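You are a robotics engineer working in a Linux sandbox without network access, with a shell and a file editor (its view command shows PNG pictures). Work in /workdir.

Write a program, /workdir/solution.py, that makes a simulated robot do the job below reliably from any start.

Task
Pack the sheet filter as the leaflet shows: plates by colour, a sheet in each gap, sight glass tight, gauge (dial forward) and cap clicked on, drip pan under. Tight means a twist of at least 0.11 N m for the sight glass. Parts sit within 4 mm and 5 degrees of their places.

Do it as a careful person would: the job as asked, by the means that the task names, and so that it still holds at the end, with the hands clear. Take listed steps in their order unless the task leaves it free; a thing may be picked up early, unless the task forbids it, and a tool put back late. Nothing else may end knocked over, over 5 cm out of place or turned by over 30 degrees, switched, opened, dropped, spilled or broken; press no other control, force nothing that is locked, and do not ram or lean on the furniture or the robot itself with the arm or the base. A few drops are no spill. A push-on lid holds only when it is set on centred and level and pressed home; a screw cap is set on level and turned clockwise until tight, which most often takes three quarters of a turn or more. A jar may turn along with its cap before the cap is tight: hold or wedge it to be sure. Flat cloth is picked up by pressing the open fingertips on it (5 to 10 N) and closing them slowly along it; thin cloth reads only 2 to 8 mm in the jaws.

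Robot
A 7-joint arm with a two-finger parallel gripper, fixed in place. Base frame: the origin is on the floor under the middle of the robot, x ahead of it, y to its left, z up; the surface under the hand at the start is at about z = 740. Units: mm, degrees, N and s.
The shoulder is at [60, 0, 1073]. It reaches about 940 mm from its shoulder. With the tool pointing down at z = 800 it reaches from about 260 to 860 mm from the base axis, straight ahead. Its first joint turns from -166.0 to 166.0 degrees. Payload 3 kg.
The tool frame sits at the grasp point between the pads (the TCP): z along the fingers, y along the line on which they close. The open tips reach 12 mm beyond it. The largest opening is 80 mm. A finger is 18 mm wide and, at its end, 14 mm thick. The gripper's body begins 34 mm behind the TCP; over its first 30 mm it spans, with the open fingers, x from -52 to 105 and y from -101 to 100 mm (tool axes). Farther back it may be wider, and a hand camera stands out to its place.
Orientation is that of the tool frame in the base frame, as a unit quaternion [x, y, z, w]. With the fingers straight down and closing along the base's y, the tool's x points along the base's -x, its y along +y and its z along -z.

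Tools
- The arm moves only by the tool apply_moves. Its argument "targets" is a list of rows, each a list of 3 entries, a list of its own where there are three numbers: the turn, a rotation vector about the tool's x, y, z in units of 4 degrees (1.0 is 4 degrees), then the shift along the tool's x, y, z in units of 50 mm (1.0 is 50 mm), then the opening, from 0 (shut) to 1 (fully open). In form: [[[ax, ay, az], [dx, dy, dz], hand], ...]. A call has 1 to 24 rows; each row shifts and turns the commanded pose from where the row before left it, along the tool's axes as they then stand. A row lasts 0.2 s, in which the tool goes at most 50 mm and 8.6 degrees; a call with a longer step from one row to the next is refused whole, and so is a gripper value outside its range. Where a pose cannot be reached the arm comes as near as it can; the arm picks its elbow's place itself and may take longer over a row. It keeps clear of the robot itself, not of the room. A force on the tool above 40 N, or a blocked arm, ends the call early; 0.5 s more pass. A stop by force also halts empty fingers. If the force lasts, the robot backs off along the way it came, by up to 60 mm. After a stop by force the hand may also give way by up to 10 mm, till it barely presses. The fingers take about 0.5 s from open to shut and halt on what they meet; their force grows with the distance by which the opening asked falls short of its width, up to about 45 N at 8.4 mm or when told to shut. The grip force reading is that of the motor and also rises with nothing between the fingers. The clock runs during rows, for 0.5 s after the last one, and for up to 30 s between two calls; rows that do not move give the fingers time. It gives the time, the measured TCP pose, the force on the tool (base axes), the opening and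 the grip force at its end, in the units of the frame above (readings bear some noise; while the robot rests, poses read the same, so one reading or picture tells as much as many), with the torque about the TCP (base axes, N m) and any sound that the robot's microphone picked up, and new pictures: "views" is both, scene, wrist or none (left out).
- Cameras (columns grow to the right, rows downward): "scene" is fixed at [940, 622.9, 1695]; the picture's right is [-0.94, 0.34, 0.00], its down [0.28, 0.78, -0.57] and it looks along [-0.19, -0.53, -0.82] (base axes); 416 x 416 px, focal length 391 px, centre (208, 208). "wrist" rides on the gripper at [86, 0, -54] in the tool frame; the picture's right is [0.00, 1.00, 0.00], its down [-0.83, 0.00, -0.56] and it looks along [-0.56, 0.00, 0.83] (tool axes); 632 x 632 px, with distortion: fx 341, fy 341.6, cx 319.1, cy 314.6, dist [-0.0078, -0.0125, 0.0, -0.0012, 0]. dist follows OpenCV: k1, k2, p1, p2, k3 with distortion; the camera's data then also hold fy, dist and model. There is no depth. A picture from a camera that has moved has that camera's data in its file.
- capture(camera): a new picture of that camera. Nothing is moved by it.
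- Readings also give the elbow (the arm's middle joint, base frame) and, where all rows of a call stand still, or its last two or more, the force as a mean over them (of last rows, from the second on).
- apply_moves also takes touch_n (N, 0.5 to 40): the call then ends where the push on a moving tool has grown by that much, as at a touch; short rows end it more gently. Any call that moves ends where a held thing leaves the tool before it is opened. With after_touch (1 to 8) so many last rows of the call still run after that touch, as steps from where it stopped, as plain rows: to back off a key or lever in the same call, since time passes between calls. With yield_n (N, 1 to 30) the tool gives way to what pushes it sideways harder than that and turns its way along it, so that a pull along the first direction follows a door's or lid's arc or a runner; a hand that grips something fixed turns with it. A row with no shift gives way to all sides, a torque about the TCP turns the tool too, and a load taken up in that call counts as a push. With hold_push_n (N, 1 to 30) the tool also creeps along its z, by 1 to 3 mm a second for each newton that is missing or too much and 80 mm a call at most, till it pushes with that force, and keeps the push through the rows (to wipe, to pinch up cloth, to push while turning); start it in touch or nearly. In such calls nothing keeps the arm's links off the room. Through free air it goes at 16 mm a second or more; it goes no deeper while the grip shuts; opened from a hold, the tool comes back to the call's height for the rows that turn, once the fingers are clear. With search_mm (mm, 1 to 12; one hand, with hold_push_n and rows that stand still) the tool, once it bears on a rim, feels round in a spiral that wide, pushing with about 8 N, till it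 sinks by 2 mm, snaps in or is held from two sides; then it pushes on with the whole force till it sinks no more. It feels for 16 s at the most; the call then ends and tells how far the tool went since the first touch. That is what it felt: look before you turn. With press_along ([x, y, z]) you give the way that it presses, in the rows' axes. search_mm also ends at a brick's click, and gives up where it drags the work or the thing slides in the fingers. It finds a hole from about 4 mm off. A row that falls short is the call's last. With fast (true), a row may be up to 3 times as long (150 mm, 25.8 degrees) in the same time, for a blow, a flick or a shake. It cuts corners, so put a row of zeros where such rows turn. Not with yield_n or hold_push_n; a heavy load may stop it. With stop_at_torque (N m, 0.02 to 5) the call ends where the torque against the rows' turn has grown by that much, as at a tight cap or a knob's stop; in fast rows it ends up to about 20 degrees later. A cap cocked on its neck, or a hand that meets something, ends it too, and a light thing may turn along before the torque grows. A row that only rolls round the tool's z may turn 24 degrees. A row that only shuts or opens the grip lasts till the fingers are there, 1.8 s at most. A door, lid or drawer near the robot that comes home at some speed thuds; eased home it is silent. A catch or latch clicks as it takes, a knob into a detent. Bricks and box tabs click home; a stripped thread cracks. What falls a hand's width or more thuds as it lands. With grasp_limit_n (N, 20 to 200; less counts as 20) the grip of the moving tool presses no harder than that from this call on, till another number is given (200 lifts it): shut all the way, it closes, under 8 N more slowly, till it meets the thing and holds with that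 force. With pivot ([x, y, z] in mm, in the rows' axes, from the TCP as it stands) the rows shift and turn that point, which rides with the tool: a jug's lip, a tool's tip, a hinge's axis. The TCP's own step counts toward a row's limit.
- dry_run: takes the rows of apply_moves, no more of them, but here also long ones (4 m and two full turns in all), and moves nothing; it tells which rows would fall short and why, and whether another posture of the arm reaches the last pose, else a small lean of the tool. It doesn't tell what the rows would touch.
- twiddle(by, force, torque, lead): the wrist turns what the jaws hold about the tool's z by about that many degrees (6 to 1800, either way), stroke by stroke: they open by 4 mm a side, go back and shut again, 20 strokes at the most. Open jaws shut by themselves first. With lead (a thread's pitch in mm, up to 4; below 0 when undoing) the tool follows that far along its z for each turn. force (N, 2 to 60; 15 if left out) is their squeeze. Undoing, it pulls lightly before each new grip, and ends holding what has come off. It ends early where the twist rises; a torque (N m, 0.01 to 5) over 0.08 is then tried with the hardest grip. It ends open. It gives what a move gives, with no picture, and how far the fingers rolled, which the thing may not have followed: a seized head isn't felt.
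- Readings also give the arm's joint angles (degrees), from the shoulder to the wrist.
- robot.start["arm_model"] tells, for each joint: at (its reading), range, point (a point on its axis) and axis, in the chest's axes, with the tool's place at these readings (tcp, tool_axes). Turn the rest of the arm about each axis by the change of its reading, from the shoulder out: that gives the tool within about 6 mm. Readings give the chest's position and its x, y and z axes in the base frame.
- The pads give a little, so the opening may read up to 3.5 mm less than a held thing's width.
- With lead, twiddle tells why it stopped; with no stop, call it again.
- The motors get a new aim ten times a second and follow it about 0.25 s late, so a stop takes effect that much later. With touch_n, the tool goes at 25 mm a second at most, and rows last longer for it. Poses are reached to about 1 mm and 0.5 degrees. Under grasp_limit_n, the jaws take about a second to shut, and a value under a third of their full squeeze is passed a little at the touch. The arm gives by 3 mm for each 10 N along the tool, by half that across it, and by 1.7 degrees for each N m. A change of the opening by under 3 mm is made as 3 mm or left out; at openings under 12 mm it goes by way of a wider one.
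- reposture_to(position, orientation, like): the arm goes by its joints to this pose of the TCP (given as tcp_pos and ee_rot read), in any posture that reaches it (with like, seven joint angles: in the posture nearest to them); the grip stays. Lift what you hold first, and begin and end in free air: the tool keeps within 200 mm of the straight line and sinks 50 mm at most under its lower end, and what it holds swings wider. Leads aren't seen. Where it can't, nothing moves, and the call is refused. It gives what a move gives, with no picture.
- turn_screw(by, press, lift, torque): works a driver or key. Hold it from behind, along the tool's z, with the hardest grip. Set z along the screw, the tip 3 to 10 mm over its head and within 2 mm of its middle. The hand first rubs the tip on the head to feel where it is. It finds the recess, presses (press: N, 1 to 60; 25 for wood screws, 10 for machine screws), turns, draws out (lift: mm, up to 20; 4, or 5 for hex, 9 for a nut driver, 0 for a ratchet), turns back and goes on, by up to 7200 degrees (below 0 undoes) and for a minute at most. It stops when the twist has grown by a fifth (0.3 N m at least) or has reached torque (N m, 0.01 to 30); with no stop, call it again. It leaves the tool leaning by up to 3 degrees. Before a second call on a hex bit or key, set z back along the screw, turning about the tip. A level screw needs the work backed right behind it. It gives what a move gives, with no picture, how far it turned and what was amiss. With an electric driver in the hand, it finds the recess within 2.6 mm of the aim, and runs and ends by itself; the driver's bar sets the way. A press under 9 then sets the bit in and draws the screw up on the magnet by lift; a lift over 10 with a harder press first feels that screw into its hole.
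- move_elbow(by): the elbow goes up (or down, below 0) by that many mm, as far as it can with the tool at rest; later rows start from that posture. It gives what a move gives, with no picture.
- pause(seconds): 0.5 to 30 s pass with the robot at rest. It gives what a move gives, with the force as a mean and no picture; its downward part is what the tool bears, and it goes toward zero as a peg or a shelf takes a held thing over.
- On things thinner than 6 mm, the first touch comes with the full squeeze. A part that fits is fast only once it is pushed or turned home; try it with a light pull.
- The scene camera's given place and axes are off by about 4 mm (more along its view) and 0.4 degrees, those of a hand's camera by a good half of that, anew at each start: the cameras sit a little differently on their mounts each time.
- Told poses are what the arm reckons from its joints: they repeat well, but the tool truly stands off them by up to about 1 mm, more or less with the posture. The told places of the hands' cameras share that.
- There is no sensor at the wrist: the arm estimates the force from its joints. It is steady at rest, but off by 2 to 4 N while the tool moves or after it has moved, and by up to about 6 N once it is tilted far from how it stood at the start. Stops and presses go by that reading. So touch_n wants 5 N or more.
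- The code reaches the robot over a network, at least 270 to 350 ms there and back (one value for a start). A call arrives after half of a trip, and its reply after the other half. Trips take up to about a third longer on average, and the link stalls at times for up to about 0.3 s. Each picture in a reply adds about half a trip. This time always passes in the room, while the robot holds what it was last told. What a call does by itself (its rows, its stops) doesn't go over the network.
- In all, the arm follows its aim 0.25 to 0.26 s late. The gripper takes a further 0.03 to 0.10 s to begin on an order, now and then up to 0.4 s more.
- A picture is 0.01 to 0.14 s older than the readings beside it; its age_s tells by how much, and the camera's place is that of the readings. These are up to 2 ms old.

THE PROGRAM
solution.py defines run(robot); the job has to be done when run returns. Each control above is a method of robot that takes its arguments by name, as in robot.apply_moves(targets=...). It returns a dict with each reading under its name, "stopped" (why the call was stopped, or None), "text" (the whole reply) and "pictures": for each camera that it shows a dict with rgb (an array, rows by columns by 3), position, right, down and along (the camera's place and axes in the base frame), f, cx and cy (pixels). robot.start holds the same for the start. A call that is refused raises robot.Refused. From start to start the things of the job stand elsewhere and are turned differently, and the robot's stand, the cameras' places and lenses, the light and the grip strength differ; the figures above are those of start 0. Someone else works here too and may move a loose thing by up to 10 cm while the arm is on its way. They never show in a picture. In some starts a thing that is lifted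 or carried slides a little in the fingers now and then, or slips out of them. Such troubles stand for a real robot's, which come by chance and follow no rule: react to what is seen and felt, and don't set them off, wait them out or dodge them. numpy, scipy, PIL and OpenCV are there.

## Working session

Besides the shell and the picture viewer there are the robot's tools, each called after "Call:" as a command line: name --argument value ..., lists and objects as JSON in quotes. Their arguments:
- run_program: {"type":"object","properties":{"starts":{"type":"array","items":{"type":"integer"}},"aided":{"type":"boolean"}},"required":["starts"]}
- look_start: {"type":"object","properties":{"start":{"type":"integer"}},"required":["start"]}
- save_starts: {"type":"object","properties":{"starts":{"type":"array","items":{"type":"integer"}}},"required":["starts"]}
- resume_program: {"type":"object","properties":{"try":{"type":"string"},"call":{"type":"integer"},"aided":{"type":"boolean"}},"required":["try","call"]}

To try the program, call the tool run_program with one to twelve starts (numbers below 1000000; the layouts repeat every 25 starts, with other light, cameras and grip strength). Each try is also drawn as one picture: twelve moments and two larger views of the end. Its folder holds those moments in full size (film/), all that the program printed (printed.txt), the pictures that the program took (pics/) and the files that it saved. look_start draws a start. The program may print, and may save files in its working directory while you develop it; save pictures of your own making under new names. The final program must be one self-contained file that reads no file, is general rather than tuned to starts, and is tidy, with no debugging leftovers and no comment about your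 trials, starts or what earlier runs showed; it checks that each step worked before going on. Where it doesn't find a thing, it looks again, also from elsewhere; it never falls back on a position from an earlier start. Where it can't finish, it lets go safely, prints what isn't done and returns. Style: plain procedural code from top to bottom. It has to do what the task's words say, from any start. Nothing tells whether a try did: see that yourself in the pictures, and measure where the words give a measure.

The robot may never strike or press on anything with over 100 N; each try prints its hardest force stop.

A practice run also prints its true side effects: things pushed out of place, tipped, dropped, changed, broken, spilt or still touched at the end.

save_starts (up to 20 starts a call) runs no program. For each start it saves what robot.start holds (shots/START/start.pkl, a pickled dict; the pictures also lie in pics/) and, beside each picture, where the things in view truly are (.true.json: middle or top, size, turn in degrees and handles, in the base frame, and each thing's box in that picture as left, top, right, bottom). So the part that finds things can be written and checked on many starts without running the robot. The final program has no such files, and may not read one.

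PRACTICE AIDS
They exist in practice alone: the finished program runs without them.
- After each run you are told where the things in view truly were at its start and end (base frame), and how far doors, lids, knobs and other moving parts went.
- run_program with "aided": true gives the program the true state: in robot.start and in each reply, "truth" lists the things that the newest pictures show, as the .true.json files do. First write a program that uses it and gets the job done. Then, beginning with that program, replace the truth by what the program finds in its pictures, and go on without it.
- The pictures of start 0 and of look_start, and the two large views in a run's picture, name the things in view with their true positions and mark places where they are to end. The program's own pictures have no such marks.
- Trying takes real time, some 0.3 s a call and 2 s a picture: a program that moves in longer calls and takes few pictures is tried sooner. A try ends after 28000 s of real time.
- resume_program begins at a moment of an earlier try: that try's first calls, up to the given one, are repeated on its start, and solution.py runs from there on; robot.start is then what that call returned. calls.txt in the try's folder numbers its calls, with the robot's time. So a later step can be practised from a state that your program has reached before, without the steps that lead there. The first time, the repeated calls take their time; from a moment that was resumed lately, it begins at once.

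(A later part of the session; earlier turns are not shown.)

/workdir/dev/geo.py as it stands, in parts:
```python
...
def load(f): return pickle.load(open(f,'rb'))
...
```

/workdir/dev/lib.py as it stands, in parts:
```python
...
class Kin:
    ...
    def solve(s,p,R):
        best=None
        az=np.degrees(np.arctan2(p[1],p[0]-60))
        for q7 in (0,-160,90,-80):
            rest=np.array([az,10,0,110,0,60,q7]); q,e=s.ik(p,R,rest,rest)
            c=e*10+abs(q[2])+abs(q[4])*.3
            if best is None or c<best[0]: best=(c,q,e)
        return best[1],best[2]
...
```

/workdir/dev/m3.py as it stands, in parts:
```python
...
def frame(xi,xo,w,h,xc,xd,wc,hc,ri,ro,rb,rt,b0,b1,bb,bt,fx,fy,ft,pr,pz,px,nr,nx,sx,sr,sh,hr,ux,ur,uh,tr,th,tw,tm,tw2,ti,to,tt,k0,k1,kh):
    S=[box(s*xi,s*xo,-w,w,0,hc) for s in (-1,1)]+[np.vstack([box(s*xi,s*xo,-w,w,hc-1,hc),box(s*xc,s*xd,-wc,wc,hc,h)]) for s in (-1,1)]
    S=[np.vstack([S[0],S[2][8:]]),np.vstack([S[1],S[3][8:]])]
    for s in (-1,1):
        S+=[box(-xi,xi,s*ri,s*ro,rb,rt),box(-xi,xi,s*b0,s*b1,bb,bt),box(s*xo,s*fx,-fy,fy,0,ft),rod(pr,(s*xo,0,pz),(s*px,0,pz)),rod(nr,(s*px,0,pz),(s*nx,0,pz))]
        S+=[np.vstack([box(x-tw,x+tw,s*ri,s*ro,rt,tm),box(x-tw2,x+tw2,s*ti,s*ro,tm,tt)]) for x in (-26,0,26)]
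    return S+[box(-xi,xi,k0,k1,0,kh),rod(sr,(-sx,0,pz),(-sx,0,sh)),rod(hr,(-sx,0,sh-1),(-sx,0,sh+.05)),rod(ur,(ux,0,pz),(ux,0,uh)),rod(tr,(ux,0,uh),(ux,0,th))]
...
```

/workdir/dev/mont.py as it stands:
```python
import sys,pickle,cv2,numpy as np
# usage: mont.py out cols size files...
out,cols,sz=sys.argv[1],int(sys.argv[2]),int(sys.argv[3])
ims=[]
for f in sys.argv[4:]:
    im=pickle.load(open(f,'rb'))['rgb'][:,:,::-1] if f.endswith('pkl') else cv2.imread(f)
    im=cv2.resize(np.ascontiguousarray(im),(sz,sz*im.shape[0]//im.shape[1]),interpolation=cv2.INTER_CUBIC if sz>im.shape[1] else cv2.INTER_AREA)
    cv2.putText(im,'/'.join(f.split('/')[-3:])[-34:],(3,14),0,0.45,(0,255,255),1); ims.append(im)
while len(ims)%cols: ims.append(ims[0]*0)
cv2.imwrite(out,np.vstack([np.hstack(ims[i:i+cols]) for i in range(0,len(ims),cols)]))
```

View /workdir/view/t.png

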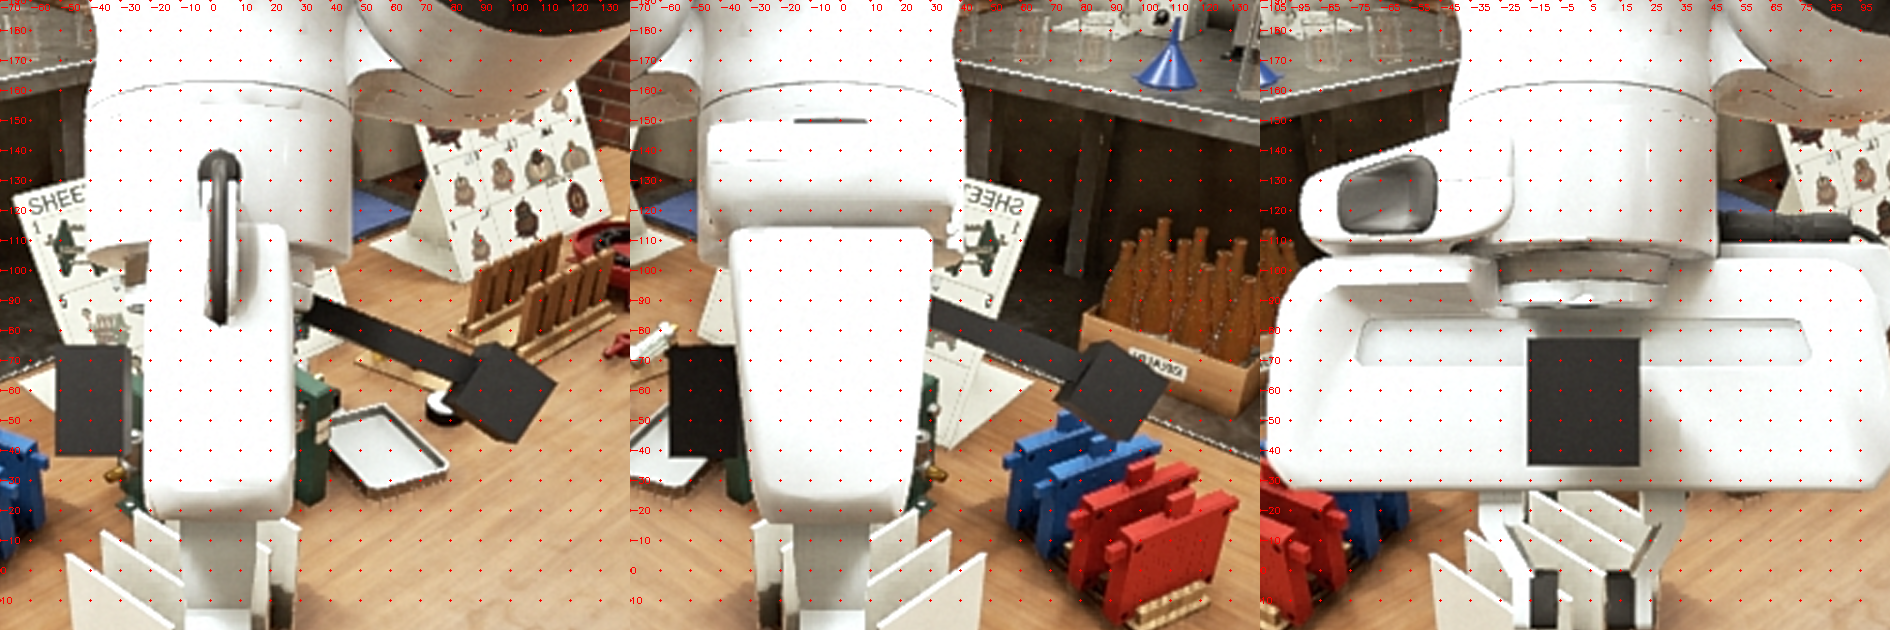

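```bash
cd /workdir/dev; mkdir -p src; cat > src/a_geometry.py <<'EOF'
"""Packs the sheet filter in the order of its leaflet.

Every thing has a model made of convex solids. A thing is found by its colours,
and its pose is then refined by fitting the model's edges to the hand camera's
pictures. The same models keep the arm clear of the things on the table.

Units are mm, degrees and N. A pose is a 4 x 4 matrix in the base frame. The
filter's own x runs from its inlet to its outlet, and its front faces -y.
"""
import cv2
import numpy as np
from scipy.spatial import ConvexHull
from scipy.spatial.transform import Rotation

X, Y, Z = np.eye(3)


class Trouble(Exception):
    """A step that did not work."""


# ---------------------------------------------------------------- geometry

def unit(v):
    v = np.asarray(v, float)
    return v / (np.linalg.norm(v, axis=-1, keepdims=True) + 1e-12)


def turn(axis, degrees):
    return Rotation.from_rotvec(unit(axis) * degrees, degrees=True).as_matrix()


def rotation_vector(axes):
    return Rotation.from_matrix(axes).as_rotvec(degrees=True)


def pose(position=(0, 0, 0), axes=np.eye(3)):
    T = np.eye(4)
    T[:3, :3], T[:3, 3] = axes, position
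    return T


def flat(x, y, z, yaw=0):
    return pose((x, y, z), turn(Z, yaw))


def inverse(T):
    return pose(-T[:3, :3].T @ T[:3, 3], T[:3, :3].T)


def carry(T, points):
    return np.asarray(points, float) @ T[:3, :3].T + T[:3, 3]


def raised(T, height):
    return pose(height * Z) @ T


def yaw_of(T):
    return np.degrees(np.arctan2(T[1, 0], T[0, 0]))


def angle_between(a, b):
    return np.degrees(np.arccos(np.clip(unit(a) @ unit(b), -1, 1)))


def apart(A, B):
    """Distance and angle between two poses."""
    return (np.linalg.norm(A[:3, 3] - B[:3, 3]),
            np.linalg.norm(rotation_vector(A[:3, :3].T @ B[:3, :3])))


def between(A, B, share):
    swing = rotation_vector(A[:3, :3].T @ B[:3, :3])
    return pose(A[:3, 3] + share * (B[:3, 3] - A[:3, 3]),
                A[:3, :3] @ turn(swing, share * np.linalg.norm(swing)))


def box(x0, x1, y0, y1, z0, z1):
    return np.array([(x, y, z) for x in (x0, x1) for y in (y0, y1) for z in (z0, z1)], float)


def rod(radius, start, end, sides=24):
    along = unit(np.subtract(end, start))
    across = unit(np.cross(along, X if abs(along[0]) < 0.9 else Y))
    t = np.linspace(0, 2 * np.pi, sides, endpoint=False)[:, None]
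    ring = radius * (np.cos(t) * across + np.sin(t) * np.cross(along, across))
    return np.vstack([ring + start, ring + end])


def post(radius, z0, z1, x=0, y=0, sides=24):
    return rod(radius, (x, y, z0), (x, y, z1), sides)


def make_shape(solids, spacing=4.0):
    """A model from (colour, corners) of convex solids: their faces, and points along their edges."""
    faces, edges = [], []
    for _, corners in solids:
        hull = ConvexHull(corners)
        faces.append(np.unique(hull.equations.round(5), axis=0))
        for face, neighbours in enumerate(hull.neighbors):
            for i, other in enumerate(neighbours):
                n1, n2 = hull.equations[face, :3], hull.equations[other, :3]
                if other > face and n1 @ n2 < 0.9999:
                    a, b = corners[np.delete(hull.simplices[face], i)]
                    count = max(1, int(np.linalg.norm(b - a) / spacing))
                    for t in (np.arange(count) + 0.5) / count:
                        edges.append([a + t * (b - a), unit(b - a), n1, n2])
    at, along, n1, n2 = np.array(edges).transpose(1, 0, 2)
    corners = np.vstack([corners for _, corners in solids])
    middle = (corners.min(0) + corners.max(0)) / 2
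    return dict(solids=solids, faces=faces, at=at, along=along, n1=n1, n2=n2, corners=corners,
                middle=middle, radius=np.linalg.norm(corners - middle, axis=1).max())

EOF
cat > src/b_shapes.py <<'EOF'

# ---------------------------------------------------------------- the things

def filter_solids():
    solids = [("grey", box(-55, 55, 73.5, 77, 0, 12)),
              ("grey", post(11.2, 92, 128.5, x=-114)), (None, post(6, 127.5, 128.55, x=-114)),
              ("grey", post(10.2, 92, 108.6, x=114)), ("grey", post(8.2, 108.6, 123, x=114))]
    for s in (-1, 1):
        solids += [("green", np.vstack([box(s * 55.2, s * 79, -80, 80, 0, 141),
                                        box(s * 58.1, s * 77.4, -77.1, 77.1, 141, 144.3)])),
                   ("green", box(s * 79, s * 101.2, -57.6, 57.6, 0, 5.6)),
                   (None, box(-55, 55, s * 63.2, s * 71.8, 100, 116)),
                   (None, box(-55, 55, s * 32, s * 38, 29, 40)),
                   (None, rod(9, (s * 79, 0, 92), (s * 128, 0, 92))),
                   (None, rod(4.5, (s * 128, 0, 92), (s * 146, 0, 92)))]
        solids += [(None, np.vstack([box(x - 8.2, x + 8.2, s * 63.2, s * 71.8, 116, 127),
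                                     box(x - 6, x + 6, s * 66.3, s * 71.8, 127, 131.5)]))
                   for x in (-26, 0, 26)]
    return solids


def plate_solids(colour):
    return [(colour, np.vstack([box(-9.9, 9.9, -59.6, 59.6, 0, 101.2), box(-6.9, 6.9, -59.6, 59.6, 101.2, 104.3)])),
            (colour, box(-4.1, 4.1, -76, 76, 82, 93.6)), (colour, box(-3.5, 3.5, -14.6, 14.6, 104.3, 126))]


def pan_solids():
    rim = np.array([(-52, -50.5), (52, -50.5), (52, 84), (43, 93), (-43, 93), (-52, 84)])
    return [("grey", np.array([(x, y, z) for x, y in rim for z in (0, 18.3)])),
            ("grey", box(-12, 12, -93, -50.5, 0, 3.3)), ("black", post(8.8, 3.3, 29.3, y=-81.2))]


FILTER = make_shape(filter_solids())
PLATES = {colour: make_shape(plate_solids(colour)) for colour in ("red", "blue")}
SHEET = make_shape([("white", box(-2, 2, -60, 60, 0, 120))], 1.3)
PAN = make_shape(pan_solids())
GAUGE = make_shape([("black", rod(24.7, (0, -10.8, 52), (0, 10.8, 52), 32)),
                    ("white", rod(22.7, (0, -10.9, 52), (0, -10, 52), 32)),
                    ("brass", post(4.4, 1, 13.4)), ("brass", post(8.8, 13.4, 20.8, sides=6)),
                    ("brass", post(4.6, 20.8, 28))], 3)
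GLASS = make_shape([("grey", post(16, 0, 13)), ("grey", post(14, 13, 56.5)),
                    ("grey", post(16, 56.5, 65.3)), ("brass", post(3.8, 65.3, 78))], 3)
CAP = make_shape([("yellow", post(10.8, 0, 19))], 3)
BOARD = make_shape([("pale", box(-27.8, 27.8, -104.7, 104.7, 0, 8)),
                    ("pale", post(13.8, 8, 23.6, y=-72.1)), (None, post(5.4, 22.6, 23.65, y=-72.1))])

EOF
cat > src/c_arm.py <<'EOF'

# ---------------------------------------------------------------- the arm's model

def make_arm(start):
    """Joint axes of the arm, and spheres that cover its links, in the posture of the start."""
    told, chest = start["arm_model"], pose(start["chest position"], np.array(start["chest axes"]).T)
    point, axis = carry(chest, told["point"]), unit(np.array(told["axis"]) @ chest[:3, :3].T)
    spheres = [(2, point[2] - d * axis[2], 65) for d in (20, 100, 180)]
    spheres += [(3, point[3] + s * axis[3], 58) for s in (-45, 45)]
    spheres += [(4, point[4] - d * axis[4], 60) for d in (210, 275, 340)]
    spheres += [(4, point[4] - d * axis[4] + s * axis[5], 47) for d in (0, 70, 140) for s in (-52, 0, 52)]
    link, centre, radius = map(np.array, zip(*spheres))
    return dict(at=np.array(told["at"]), limits=np.array(told["range"]), point=point, axis=axis,
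                cross=np.cross(axis[:, None], -np.eye(3)), link=link, centre=centre, radius=radius,
                tool=chest @ pose(told["tcp"], Rotation.from_matrix(np.array(told["tool_axes"]).T).as_matrix()))


def hand_spheres(opening):
    """Rows of x, y, z and radius that cover the hand, in the tool frame."""
    rows = [(0, y, -53, 20) for y in np.linspace(-83, 83, 11)]
    rows += [(0, y, -80, 31) for y in np.linspace(-70, 70, 5)]
    rows += [(0, 0, z, 47) for z in (-135, -175, -215)] + [(0, -68, -128, 28), (0, 88, -108, 14)]
    rows += [(-45, y, z, 8) for y in (-10, 10) for z in (-48, -60, -72)]
    rows += [(92, y, -62, 17) for y in (-4, 4)] + [(65, 0, -74, 10), (45, 0, -82, 10)]
    for side in (-1, 1):
        rows += [(x, side * (opening / 2 + y), z, 2) for x in (-7, 7) for y in (2, 7, 12) for z in (10, 2, -7)]
        rows += [(x, side * (opening / 2 + y), z, 6) for x in (-5, 5) for y, z in ((15, -16), (20, -27))]
    return np.array(rows, float)


def link_poses(arm, joints):
    """How each link has moved since the start, for postures of shape (n, 7)."""
    angle = np.radians(joints - arm["at"])[..., None, None]
    axes = np.eye(3) + np.sin(angle) * arm["cross"] + (1 - np.cos(angle)) * (arm["cross"] @ arm["cross"])
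    links = np.zeros(joints.shape + (4, 4))
    links[..., :3, :3], links[..., 3, 3] = axes, 1
    links[..., :3, 3] = arm["point"] - (axes @ arm["point"][..., None])[..., 0]
    for i in range(1, 7):
        links[:, i] = links[:, i - 1] @ links[:, i]
    return links


def tool_poses(arm, joints):
    return link_poses(arm, joints)[:, 6] @ arm["tool"]


def plain_postures(arm, targets):
    """Rough elbow-up postures for tool poses, from which to begin solving."""
    wrist = targets[:, :3, 3] - 200 * targets[:, :3, 2] - arm["point"][0]
    bearing = np.degrees(np.arctan2(wrist[:, 1], wrist[:, 0]))
    x, z = targets[:, :3, 0], targets[:, :3, 2]
    level = x - (z - Z) * (x[:, 2:] / (z[:, 2:] - 1.001))
    roll = bearing + 180 - np.degrees(np.arctan2(level[:, 1], level[:, 0]))
    middle = arm["limits"][6].mean()
    joints = np.tile([0.0, 15, 0, 100, 0, 65, 0], (len(targets), 1))
    joints[:, 0], joints[:, 6] = bearing, (roll - middle + 180) % 360 - 180 + middle
    return joints


def solve_joints(arm, targets, joints, rounds):
    """Postures for tool poses, with the elbow kept upright, and whether each pose is reached."""
    low, high = arm["limits"].T + [[7], [-7]]
    low[3] = 40
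    for k in range(rounds + 1):
        links = link_poses(arm, joints)
        tool = links[:, 6] @ arm["tool"]
        shift = targets[:, :3, 3] - tool[:, :3, 3]
        twist = np.cross(tool[:, :3, :3], targets[:, :3, :3], axis=1).sum(2) / 2
        if k == rounds:
            aligned = np.abs(tool - targets)[:, :3, :3].max((1, 2)) < 0.01
            return joints, aligned & (np.linalg.norm(shift, axis=1) < 1)
        axis = (links[..., :3, :3] @ arm["axis"][..., None])[..., 0]
        point = (links[..., :3, :3] @ arm["point"][..., None])[..., 0] + links[..., :3, 3]
        rates = np.concatenate([np.cross(axis, tool[:, None, :3, 3] - point) / 300, axis], 2)
        pull = np.zeros_like(joints)
        pull[:, 2] = -np.radians(joints[:, 2]) * (0.5 if k < rounds - 8 else 0)
        missing = np.hstack([shift / 300, twist])[..., None] - rates.mT @ pull[..., None]
        step = pull + (rates @ np.linalg.solve(rates.mT @ rates + 3e-4 * np.eye(6), missing))[..., 0]
        step *= np.minimum(1, 0.4 / (np.abs(step).max(1, keepdims=True) + 1e-9))
        joints = np.clip(joints + np.degrees(step), low, high)


def distance_to(things, points):
    """For each point, a lower bound of its distance from the things (exact enough up to 120 mm)."""
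    nearest = np.full(len(points), 120.0)
    for shape, T in things:
        local = carry(inverse(T), points)
        near = np.flatnonzero(np.linalg.norm(local - shape["middle"], axis=1) < shape["radius"] + 120)
        local = local[near]
        for (_, corners), faces in zip(shape["solids"], shape["faces"]):
            outside = np.maximum(np.maximum(corners.min(0) - local, local - corners.max(0)), 0)
            rough = np.linalg.norm(outside, axis=1)
            close = np.flatnonzero(rough < nearest[near])
            exact = (local[close] @ faces[:, :3].T + faces[:, 3]).max(1)
            nearest[near[close]] = np.minimum(nearest[near[close]],
                                              np.where(rough[close] > 0, np.maximum(rough[close], exact), exact))
    return nearest


def clearance(job, joints, opening, skip=(), load=None):
    """Room round the arm in each posture. Fingers need less of it than the hand, and the hand less than the links."""
    arm, hand = job["arm"], hand_spheres(opening)
    hand[:, 3] += np.where(hand[:, 3] > 6, 2, 0)
    if load is not None:
        hand = np.vstack([hand, np.c_[load, np.zeros(len(load))]])
    links = link_poses(arm, joints)
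    tool, own = links[:, 6] @ arm["tool"], links[:, arm["link"]]
    centres = np.concatenate([(own[..., :3, :3] @ arm["centre"][..., None])[..., 0] + own[..., :3, 3],
                              hand[:, :3] @ tool[:, :3, :3].mT + tool[:, None, :3, 3]], 1)
    things = [thing for name, thing in job["things"].items() if name not in skip]
    room = np.minimum(distance_to(things, centres.reshape(-1, 3)).reshape(centres.shape[:2]),
                      centres[..., 2] - job["floor"])
    return (room - np.r_[arm["radius"] + 8, hand[:, 3]]).min(1)


def rate_paths(job, paths, opening, skip=(), need=1.0, load=None):
    """The cost of following each list of tool poses (infinite if it can't be done), and its first posture."""
    arm, paths = job["arm"], np.asarray(paths)
    cost, first = np.full(len(paths), np.inf), np.zeros((len(paths), 7))
    alive, joints, worst = np.arange(len(paths)), plain_postures(arm, paths[:, 0]), np.zeros(len(paths))
    for k in range(paths.shape[1]):
        joints, reached = solve_joints(arm, paths[alive, k], joints, 12 if k else 30)
        alive, joints = alive[reached], joints[reached]
        room = clearance(job, joints, opening, skip, load) - need
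        alive, joints, room = alive[room > 0], joints[room > 0], room[room > 0]
        if k == 0:
            first[alive] = joints
        to_limit = np.minimum(joints - arm["limits"][:, 0], arm["limits"][:, 1] - joints).min(1)
        strain = (np.maximum(0, 25 - to_limit) * 2 + np.maximum(0, 60 - joints[:, 3]) * 1.5
                  + np.maximum(0, 20 - np.abs(joints[:, 5])) * 2 + np.abs(joints[:, 4]) * 0.1)
        worst[alive] = np.maximum(worst[alive], strain + 40 / (1 + room / 3))
    cost[alive] = worst[alive]
    return cost, first

EOF
cat > src/d_motion.py <<'EOF'

# ---------------------------------------------------------------- moving

def tool_pose(job):
    return pose(job["reply"]["tcp_pos"], Rotation.from_quat(job["reply"]["ee_rot"]).as_matrix())


def width(job):
    return job["reply"]["grip_width"]


def send(job, rows, **options):
    job["reply"] = job["robot"].apply_moves(targets=rows, **options)
    return job["reply"]["stopped"]


def rest_rows(job, count):
    return [[[0, 0, 0], [0, 0, 0], job["hand"]]] * count


def line_rows(job, start, goal, step, swing=8.0):
    """Rows along the straight line between two tool poses."""
    distance, angle = apart(start, goal)
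    count = int(max(distance / step, angle / swing)) + 1
    stops = [between(start, goal, k / count) for k in range(count + 1)]
    moves = [inverse(a) @ b for a, b in zip(stops, stops[1:])]
    return [[(rotation_vector(m[:3, :3]) / 4).tolist(), (m[:3, 3] / 50).tolist(), job["hand"]] for m in moves]


def slide(job, goal, step=30.0, **options):
    """Moves the tool along a straight line. Gives the reason if it was stopped."""
    rows = line_rows(job, tool_pose(job), goal, step)
    for k in range(0, len(rows), 24):
        stopped = send(job, rows[k:k + 24], **options)
        if stopped:
            return stopped
    return None


def set_opening(job, opening, **options):
    job["hand"] = float(np.clip(opening / 80, 0, 1))
    send(job, rest_rows(job, 2), **options)


def carried_points(job):
    """Points on the held thing, in the tool frame."""
    if job["held"] is None:
        return None
    shape, grip = job["held"]
    return carry(grip, np.vstack([shape["corners"][::3], shape["at"][::len(shape["at"]) // 40]]))


def plan_route(job, goal):
    """Postures by way of which the arm gets to a posture, swung up from the shoulder where things are in its way."""
    start = np.array(job["reply"]["joint angles"])
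    up = -np.eye(7)[1]
    routes = [[start, goal]]
    for lift in (8, 16, 26, 38):
        routes += [[start, (start + goal) / 2 + lift * up, goal], [start, goal + lift * up, goal],
                   [start, start + lift * up, goal], [start, start + lift * up, goal + lift * up, goal]]
    best, most = None, -np.inf
    for route in routes:
        joints = np.vstack([np.linspace(a, b, int(np.abs(b - a).max() / 2.5) + 3) for a, b in zip(route, route[1:])])
        room = clearance(job, joints, width(job), load=carried_points(job))
        swept = np.linalg.norm(np.diff(tool_poses(job["arm"], joints)[:, :3, 3], axis=0), axis=1)
        gone = np.r_[0, swept.cumsum()]
        wanted = np.minimum(25, np.minimum(room[0] + 0.2 * gone, room[-1] + 0.2 * (gone[-1] - gone)))
        if (room - wanted).min() > -3:
            return route[1:]
        if room.min() > most:
            best, most = route[1:], room.min()
    if most < 0:
        raise Trouble("no free way for the arm")
    return best


def swing_to(job, joints, goal=None, splits=3):
    """One move by the joints; made in halves if the robot refuses it whole."""
    goal = tool_poses(job["arm"], joints[None])[0] if goal is None else goal
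    try:
        job["reply"] = job["robot"].reposture_to(position=goal[:3, 3].tolist(), like=joints.tolist(),
                                                 orientation=Rotation.from_matrix(goal[:3, :3]).as_quat().tolist())
    except job["robot"].Refused as refusal:
        if splits == 0:
            raise Trouble(f"the arm can't get there ({refusal})")
        swing_to(job, (joints + job["reply"]["joint angles"]) / 2, splits=splits - 1)
        swing_to(job, joints, goal, splits - 1)


def travel(job, goal, joints):
    """Brings the tool to a pose, in the given posture, clear of all that is known to be on the table."""
    route = plan_route(job, joints)
    for stop in route:
        swing_to(job, stop, goal if stop is route[-1] else None)
        if job["reply"]["stopped"]:
            raise Trouble(f"the arm was stopped on its way ({job['reply']['stopped']})")

EOF
cat > src/e_pictures.py <<'EOF'

# ---------------------------------------------------------------- pictures

def make_view(picture, correction=np.eye(4)):
    axes = np.array([picture["right"], picture["down"], picture["along"]], float).T
    told = pose(picture["position"], Rotation.from_matrix(axes).as_matrix())
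    image = cv2.GaussianBlur(picture["rgb"].astype(np.float32), (0, 0), 0.7)
    image *= 190 / np.percentile(image.max(2), 85)
    return dict(told=told, eye=told @ correction, image=image, size=len(image), blind=[],
                focal=np.array([picture["f"], picture.get("fy", picture["f"])]),
                centre=np.array([picture["cx"], picture["cy"]]) - 0.5, distortion=picture.get("dist", [0] * 5))


def finger_shape(opening):
    solids = [box(-22, 22, -104, 104, -110, -32)]
    for s in (-1, 1):
        inner = s * opening / 2
        solids += [box(-10.5, 10.5, inner - s, inner + s * 15.5, -11, 13.5),
                   np.vstack([box(-10.5, 10.5, inner + s * 5, inner + s * 17, -9, -8),
                              box(-13, 13, inner + s * 12, inner + s * 28, -26, -25)]),
                   box(-13, 13, inner + s * 6, inner + s * 28, -40, -23)]
    return make_shape([(None, corners) for corners in solids], 100)


def take_picture(job):
    reply = job["robot"].capture(camera="wrist")
    view = make_view(reply["pictures"]["wrist"], job["correction"])
    view["tool"] = view["told"] @ inverse(job["mount"])
    view["blind"] = [(finger_shape(width(job)), view["tool"])]
    return view


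def project(view, points):
    local = carry(inverse(view["eye"]), points)
    x, y = np.moveaxis(np.clip(local[..., :2] / np.maximum(local[..., 2:], 1), -1.6, 1.6), -1, 0)
    k1, k2, p1, p2, k3 = view["distortion"]
    r = x * x + y * y
    scale = 1 + r * (k1 + r * (k2 + r * k3))
    u = x * scale + 2 * p1 * x * y + p2 * (r + 2 * x * x)
    v = y * scale + p1 * (r + 2 * y * y) + 2 * p2 * x * y
    return np.stack([u, v], -1) * view["focal"] + view["centre"]


def look_at(job, target, distances, bearing=0, pitch=65, skip=()):
    """Takes a picture of a point from the best pose near the wanted distance, bearing and pitch.

    The bearing is that of the camera's gaze, counted from the direction in which the arm reaches."""
    target = np.asarray(target, float)
    outward = np.degrees(np.arctan2(*(target - job["arm"]["point"][0])[1::-1]))
    poses, penalty = [], []
    for rank, distance in enumerate(distances):
        for aside in (0, -20, 20, -45, 45, -75, 75):
            for steeper in (0, -12, 12, -24, -36):
                gaze = turn(Z, outward + bearing + aside) @ turn(Y, pitch + steeper)
                axes = gaze @ np.array([Y, Z, X]).T @ turn(X, -9)
                poses.append([pose(target - distance * gaze[:, 0], axes) @ inverse(job["mount"])])
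                penalty.append(12 * rank + 0.4 * abs(aside) + 0.7 * abs(steeper))
    cost, joints = rate_paths(job, poses, width(job), skip, need=15, load=carried_points(job))
    best = np.argmin(cost + penalty)
    if np.isinf(cost[best]):
        raise Trouble("no pose to look from")
    travel(job, poses[best][0], joints[best])
    return take_picture(job)

EOF
cat > rec.py <<'EOF'
import pickle,time
class Rec:
    def __init__(s,robot):
        s.r=robot; s.start=robot.start; s.Refused=robot.Refused; s.n=0; s.f=open('log.pkl','wb'); pickle.dump(('start',{},robot.start),s.f); s.t0=time.time()
    def __getattr__(s,name):
        def call(**kw):
            try: r=getattr(s.r,name)(**kw)
            except s.Refused as e:
                print('   refused',name,e); pickle.dump((name,kw,str(e)),s.f); raise
            s.n+=1; pickle.dump((name,kw,r),s.f); s.f.flush()
            if name!='capture':
                extra=[l for l in r['text'].split('\n') if not l.startswith(('t:','tcp_pos','ee_rot','ft_force','wrist_torque','grip_width','grasp_force','joint a','elbow','chest','joints allow'))]
                print(f"  [{s.n}] {r.get('t')} {name[:5]} n{len(kw.get('targets',[]))}",{k:v for k,v in kw.items() if k not in('targets','position','orientation','like')} or '',r.get('tcp_pos'),'F',r.get('ft_force'),'w',r.get('grip_width'),r.get('grasp_force'),'q',[round(x) for x in r.get('joint angles',[])],*extra,flush=True)
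            else: print(f"  [{s.n}] capture {kw['camera']}")
            return r
        return call
def read(path):
    out=[]
    with open(path+'/log.pkl','rb') as f:
        while True:
            try: out.append(pickle.load(f))
            except EOFError: return out
EOF
cat > build.sh <<'EOF'
#!/bin/bash
cd /workdir/dev; cat src/*.py > main.py
EOF
chmod +x build.sh; ./build.sh; cd ..; cat > solution.py <<'EOF'
import sys,os,pickle,time
sys.path.insert(0,'/workdir/dev')
from main import *
from rec import Rec
def run(robot):
    t0=time.time()
    robot=Rec(robot); s=int(os.getcwd().split('start')[-1])%25
    F=pickle.load(open('/workdir/dev/frames.pkl','rb'))[s]; F=flat(*F[:3,3],round(yaw_of(F)/45)*45)
    job=dict(robot=robot,reply=robot.start,arm=make_arm(robot.start),things={},floor=1005,held=None,hand=1.0,correction=np.eye(4))
    job['mount']=inverse(tool_pose(job))@make_view(robot.start['pictures']['wrist'])['told']
    look_at(job,carry(F,(0,0,90)),(330,380),0,70)
    look_at(job,carry(F,(0,0,90)),(290,330),-75,65)
    look_at(job,carry(F,(0,0,90)),(290,330),75,65)
    look_at(job,carry(F,(-260,0,60)),(430,480),0,72)
    look_at(job,carry(F,(290,0,20)),(450,500),0,72)
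    look_at(job,carry(F,(340,-30,20)),(380,430),-60,65)
    print('real',time.time()-t0)
EOF
```

```text
(no output)
```

Call:
run_program --starts '[0,1,7]'

```text
start 0: the program ran to its end; ended at 22 s after 13 calls; force stops 0; side effects: none; picture: runs/007_start0/film.png
truly, at the start (base frame, mm): inlet plate middle [532.0, -252.0, 813.0], turned 98.0 degrees; outlet plate middle [518.0, -153.0, 813.0], turned 98.0 degrees; inlet plate middle [525.0, -203.0, 813.0], turned 98.0 degrees; outlet plate middle [510.0, -104.0, 813.0], turned 98.0 degrees; filter sheet middle [809.0, -257.0, 810.0], turned 77.0 degrees; filter sheet middle [818.0, -220.0, 810.0], turned 77.0 degrees; filter sheet middle [826.0, -183.0, 810.0], turned 77.0 degrees; filter sheet middle [834.0, -146.0, 810.0], turned 77.0 degrees; filter sheet middle [842.0, -109.0, 810.0], turned 77.0 degrees; drip pan middle [791.0, 313.0, 755.0], turned 76.0 degrees; pressure gauge middle [838.0, 453.0, 790.0], turned 76.0 degrees; sight glass middle [775.0, 454.0, 763.0], turned 151.0 degrees; vent cap middle [695.0, 489.0, 757.0], turned 76.0 degrees; leaflet middle [450.0, 321.0, 873.0], turned 92.0 degrees; oak stave middle [652.0, 581.0, 800.0], turned 90.0 degrees
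truly, at the end (base frame, mm): inlet plate middle [532.0, -252.0, 813.0], turned 98.0 degrees; outlet plate middle [518.0, -153.0, 813.0], turned 98.0 degrees; inlet plate middle [525.0, -203.0, 813.0], turned 98.0 degrees; outlet plate middle [510.0, -104.0, 813.0], turned 98.0 degrees; filter sheet middle [809.0, -257.0, 810.0], turned 77.0 degrees; filter sheet middle [818.0, -220.0, 810.0], turned 77.0 degrees; filter sheet middle [826.0, -183.0, 810.0], turned 77.0 degrees; filter sheet middle [834.0, -146.0, 810.0], turned 77.0 degrees; filter sheet middle [842.0, -109.0, 810.0], turned 77.0 degrees; drip pan middle [791.0, 313.0, 755.0], turned 76.0 degrees; pressure gauge middle [838.0, 453.0, 790.0], turned 76.0 degrees; sight glass middle [775.0, 454.0, 763.0], turned 151.0 degrees; vent cap middle [695.0, 489.0, 757.0], turned 76.0 degrees; oak stave middle [652.0, 581.0, 800.0], turned 90.0 degrees; oak stave middle [732.0, 581.0, 800.0], turned 90.0 degrees; oak stave middle [652.0, 623.0, 800.0], turned 90.0 degrees
  [1] 1.8 repos n0  [656.2, 79.9, 1078.4] F [-1.5, 1.1, -0.6] w 80.0 0.2 q [9, 12, -2, 101, 0, 73, 0]
  [2] capture wrist
  [3] 5.3 repos n0  [673.1, 119.8, 1037.8] F [-1.9, 1.0, -1.3] w 80.0 0.0 q [13, 15, -2, 104, 1, 61, 78]
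  [4] capture wrist
  [5] 8.8 repos n0  [677.6, 83.4, 1125.6] F [-1.1, 0.4, -1.6] w 80.0 0.1 q [6, 7, 2, 104, 0, 61, 0]
  [6] 11.8 repos n0  [683.5, 48.1, 1037.6] F [-0.8, 1.6, -1.3] w 80.0 0.1 q [3, 15, 2, 104, -1, 61, -78]
  [7] capture wrist
  [8] 15.2 repos n0  [634.3, -160.6, 1143.8] F [-0.2, 1.3, -1.0] w 80.0 0.1 q [-16, 11, 0, 92, 0, 84, 0]
  [9] capture wrist
  [10] 18.3 repos n0  [635.3, 344.3, 1123.0] F [-0.7, -0.2, -1.4] w 80.0 0.1 q [31, 27, 0, 72, 0, 88, 0]
  [11] capture wrist
  [12] 21.5 repos n0  [651.1, 459.6, 1049.4] F [-0.4, 0.7, -0.5] w 80.0 0.0 q [39, 41, -1, 62, 1, 78, 65]
  [13] capture wrist
real 10.214212894439697

start 1: the program ran to its end; ended at 23 s after 13 calls; force stops 0; side effects: none; picture: runs/007_start1/film.png
truly, at the start (base frame, mm): inlet plate middle [545.0, -409.0, 813.0], turned 118.0 degrees; outlet plate middle [499.0, -321.0, 813.0], turned 118.0 degrees; inlet plate middle [522.0, -365.0, 813.0], turned 118.0 degrees; outlet plate middle [475.0, -277.0, 813.0], turned 118.0 degrees; filter sheet middle [784.0, -366.0, 810.0], turned 120.0 degrees; filter sheet middle [765.0, -333.0, 810.0], turned 120.0 degrees; filter sheet middle [746.0, -299.0, 810.0], turned 120.0 degrees; filter sheet middle [727.0, -266.0, 810.0], turned 120.0 degrees; filter sheet middle [709.0, -233.0, 810.0], turned 120.0 degrees; drip pan middle [745.0, 156.0, 755.0], turned 112.0 degrees; pressure gauge middle [750.0, 375.0, 751.0], turned 69.0 degrees; sight glass middle [699.0, 323.0, 787.0], turned 74.0 degrees; vent cap middle [640.0, 360.0, 757.0], turned 171.0 degrees; leaflet middle [426.0, 101.0, 873.0], turned 94.0 degrees
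truly, at the end (base frame, mm): inlet plate middle [545.0, -409.0, 813.0], turned 118.0 degrees; outlet plate middle [499.0, -321.0, 813.0], turned 118.0 degrees; inlet plate middle [522.0, -365.0, 813.0], turned 118.0 degrees; outlet plate middle [475.0, -277.0, 813.0], turned 118.0 degrees; filter sheet middle [784.0, -366.0, 810.0], turned 120.0 degrees; filter sheet middle [765.0, -333.0, 810.0], turned 120.0 degrees; filter sheet middle [746.0, -299.0, 810.0], turned 120.0 degrees; filter sheet middle [727.0, -266.0, 810.0], turned 120.0 degrees; filter sheet middle [709.0, -233.0, 810.0], turned 120.0 degrees; drip pan middle [745.0, 156.0, 755.0], turned 112.0 degrees; pressure gauge middle [750.0, 375.0, 751.0], turned 69.0 degrees; sight glass middle [699.0, 323.0, 787.0], turned 74.0 degrees; vent cap middle [640.0, 360.0, 757.0], turned 171.0 degrees; oak stave middle [602.0, 431.0, 800.0], turned 90.0 degrees; oak stave middle [682.0, 431.0, 800.0], turned 90.0 degrees; oak stave middle [602.0, 473.0, 800.0], turned 90.0 degrees
  [1] 1.9 repos n0  [616.7, -54.8, 1077.8] F [0.7, -0.1, -0.6] w 80.0 0.0 q [-3, 5, -3, 110, 0, 70, 0]
  [2] capture wrist
  [3] 5.4 repos n0  [642.8, -21.5, 1037.6] F [-0.7, 0.7, 1.0] w 80.0 0.0 q [2, 8, -5, 114, 1, 58, 78]
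  [4] capture wrist
  [5] 8.9 repos n0  [639.3, -57.2, 1118.9] F [-0.3, 1.2, -0.5] w 80.0 0.0 q [-2, 0, -4, 114, 1, 59, -1]
  [6] 11.8 repos n0  [635.1, -92.5, 1037.4] F [-0.2, 1.1, 0.7] w 80.0 0.0 q [-6, 8, -4, 114, 0, 59, -79]
  [7] capture wrist
  [8] 15.2 repos n0  [600.6, -292.2, 1143.4] F [-1.0, -0.1, 0.7] w 80.0 0.1 q [-27, 15, -2, 87, 1, 85, 0]
  [9] capture wrist
  [10] 19.1 repos n0  [592.3, 208.9, 1122.6] F [-0.4, 1.4, 0.7] w 80.0 0.0 q [17, 7, 4, 101, 0, 80, 0]
  [11] capture wrist
  [12] 22.2 repos n0  [617.4, 325.1, 1049.1] F [-0.2, 0.3, 0.1] w 80.0 0.0 q [31, 18, -1, 98, 0, 64, 66]
  [13] capture wrist
real 10.835582256317139

start 7: the program ran to its end; ended at 23 s after 13 calls; force stops 0; side effects: none; picture: runs/007_start7/film.png
truly, at the start (base frame, mm): inlet plate middle [296.0, -417.0, 813.0], turned 65.0 degrees; outlet plate middle [338.0, -326.0, 813.0], turned 65.0 degrees; inlet plate middle [317.0, -371.0, 813.0], turned 65.0 degrees; outlet plate middle [359.0, -280.0, 813.0], turned 65.0 degrees; filter sheet middle [474.0, -573.0, 810.0], turned 61.0 degrees; filter sheet middle [493.0, -540.0, 810.0], turned 61.0 degrees; filter sheet middle [511.0, -507.0, 810.0], turned 61.0 degrees; filter sheet middle [530.0, -473.0, 810.0], turned 61.0 degrees; filter sheet middle [548.0, -440.0, 810.0], turned 61.0 degrees; drip pan middle [795.0, -160.0, 755.0], turned 54.0 degrees; pressure gauge middle [950.0, -143.0, 790.0], turned 32.0 degrees; sight glass middle [904.0, -98.0, 763.0], turned -148.0 degrees; vent cap middle [872.0, -19.0, 757.0], turned 32.0 degrees; plate holder middle [327.0, -348.0, 753.0], turned 65.0 degrees
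truly, at the end (base frame, mm): inlet plate middle [296.0, -417.0, 813.0], turned 65.0 degrees; outlet plate middle [338.0, -326.0, 813.0], turned 65.0 degrees; inlet plate middle [317.0, -371.0, 813.0], turned 65.0 degrees; outlet plate middle [359.0, -280.0, 813.0], turned 65.0 degrees; filter sheet middle [474.0, -573.0, 810.0], turned 61.0 degrees; filter sheet middle [493.0, -540.0, 810.0], turned 61.0 degrees; filter sheet middle [511.0, -507.0, 810.0], turned 61.0 degrees; filter sheet middle [530.0, -473.0, 810.0], turned 61.0 degrees; filter sheet middle [548.0, -440.0, 810.0], turned 61.0 degrees; drip pan middle [795.0, -160.0, 755.0], turned 54.0 degrees; pressure gauge middle [950.0, -143.0, 790.0], turned 32.0 degrees; sight glass middle [904.0, -98.0, 763.0], turned -148.0 degrees; vent cap middle [872.0, -19.0, 757.0], turned 32.0 degrees; oak stave middle [907.0, 127.0, 800.0], turned 45.0 degrees; oak stave middle [964.0, 70.0, 800.0], turned 45.0 degrees; oak stave middle [937.0, 156.0, 800.0], turned 45.0 degrees
  [1] 2.7 repos n0  [554.3, -240.8, 1077.9] F [-0.8, 0.5, 0.1] w 80.0 0.1 q [-29, 3, 3, 113, 0, 70, 0]
  [2] capture wrist
  [3] 6.2 repos n0  [590.9, -218.7, 1037.6] F [-1.2, -0.1, 0.2] w 80.0 0.0 q [-24, 6, 2, 116, 0, 58, 79]
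  [4] capture wrist
  [5] 9.8 repos n0  [575.0, -250.8, 1117.7] F [-1.0, 1.7, 0.1] w 80.0 0.1 q [-26, -2, 0, 116, 0, 58, 0]
  [6] 12.7 repos n0  [559.0, -283.8, 1037.9] F [-1.3, 0.2, 0.1] w 80.0 0.1 q [-29, 6, -1, 116, 0, 58, -78]
  [7] capture wrist
  [8] 16.1 repos n0  [366.1, -395.2, 1143.9] F [-2.0, 1.6, 0.1] w 80.0 0.1 q [-49, -6, -3, 114, 0, 80, 0]
  [9] capture wrist
  [10] 19.2 repos n0  [727.5, -45.3, 1123.4] F [-1.7, -0.3, 0.0] w 80.0 0.1 q [-4, 26, 0, 73, 0, 88, 0]
  [11] capture wrist
  [12] 22.4 repos n0  [810.4, 31.3, 1049.9] F [-1.8, 1.9, 0.3] w 80.0 0.1 q [4, 41, -3, 61, 2, 78, 64]
  [13] capture wrist
real 10.393632411956787
```

```bash
cd /workdir; ls runs; cat runs/*start7/printed.txt
```

```text
002_start1
004_start2
005_start2
006_start9
007_start0
007_start1
007_start7
  [1] 2.7 repos n0  [554.3, -240.8, 1077.9] F [-0.8, 0.5, 0.1] w 80.0 0.1 q [-29, 3, 3, 113, 0, 70, 0]
  [2] capture wrist
  [3] 6.2 repos n0  [590.9, -218.7, 1037.6] F [-1.2, -0.1, 0.2] w 80.0 0.0 q [-24, 6, 2, 116, 0, 58, 79]
  [4] capture wrist
  [5] 9.8 repos n0  [575.0, -250.8, 1117.7] F [-1.0, 1.7, 0.1] w 80.0 0.1 q [-26, -2, 0, 116, 0, 58, 0]
  [6] 12.7 repos n0  [559.0, -283.8, 1037.9] F [-1.3, 0.2, 0.1] w 80.0 0.1 q [-29, 6, -1, 116, 0, 58, -78]
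  [7] capture wrist
  [8] 16.1 repos n0  [366.1, -395.2, 1143.9] F [-2.0, 1.6, 0.1] w 80.0 0.1 q [-49, -6, -3, 114, 0, 80, 0]
  [9] capture wrist
  [10] 19.2 repos n0  [727.5, -45.3, 1123.4] F [-1.7, -0.3, 0.0] w 80.0 0.1 q [-4, 26, 0, 73, 0, 88, 0]
  [11] capture wrist
  [12] 22.4 repos n0  [810.4, 31.3, 1049.9] F [-1.8, 1.9, 0.3] w 80.0 0.1 q [4, 41, -3, 61, 2, 78, 64]
  [13] capture wrist
real 10.393632411956787
```

```bash
cd /workdir; python3 - <<'EOF'
s=open('dev/rec.py').read()
s=s.replace("s.t0=time.time()","s.t0=time.time(); s.txt=open('log.txt','w')")
s=s.replace("print('   refused',name,e)","print('   refused',name,e,file=s.txt,flush=True)").replace("*extra,flush=True)","*extra,file=s.txt,flush=True)").replace("""capture {kw['camera']}")""","""capture {kw['camera']}",file=s.txt,flush=True)""")
open('dev/rec.py','w').write(s)
EOF
```

```text
(no output)
```

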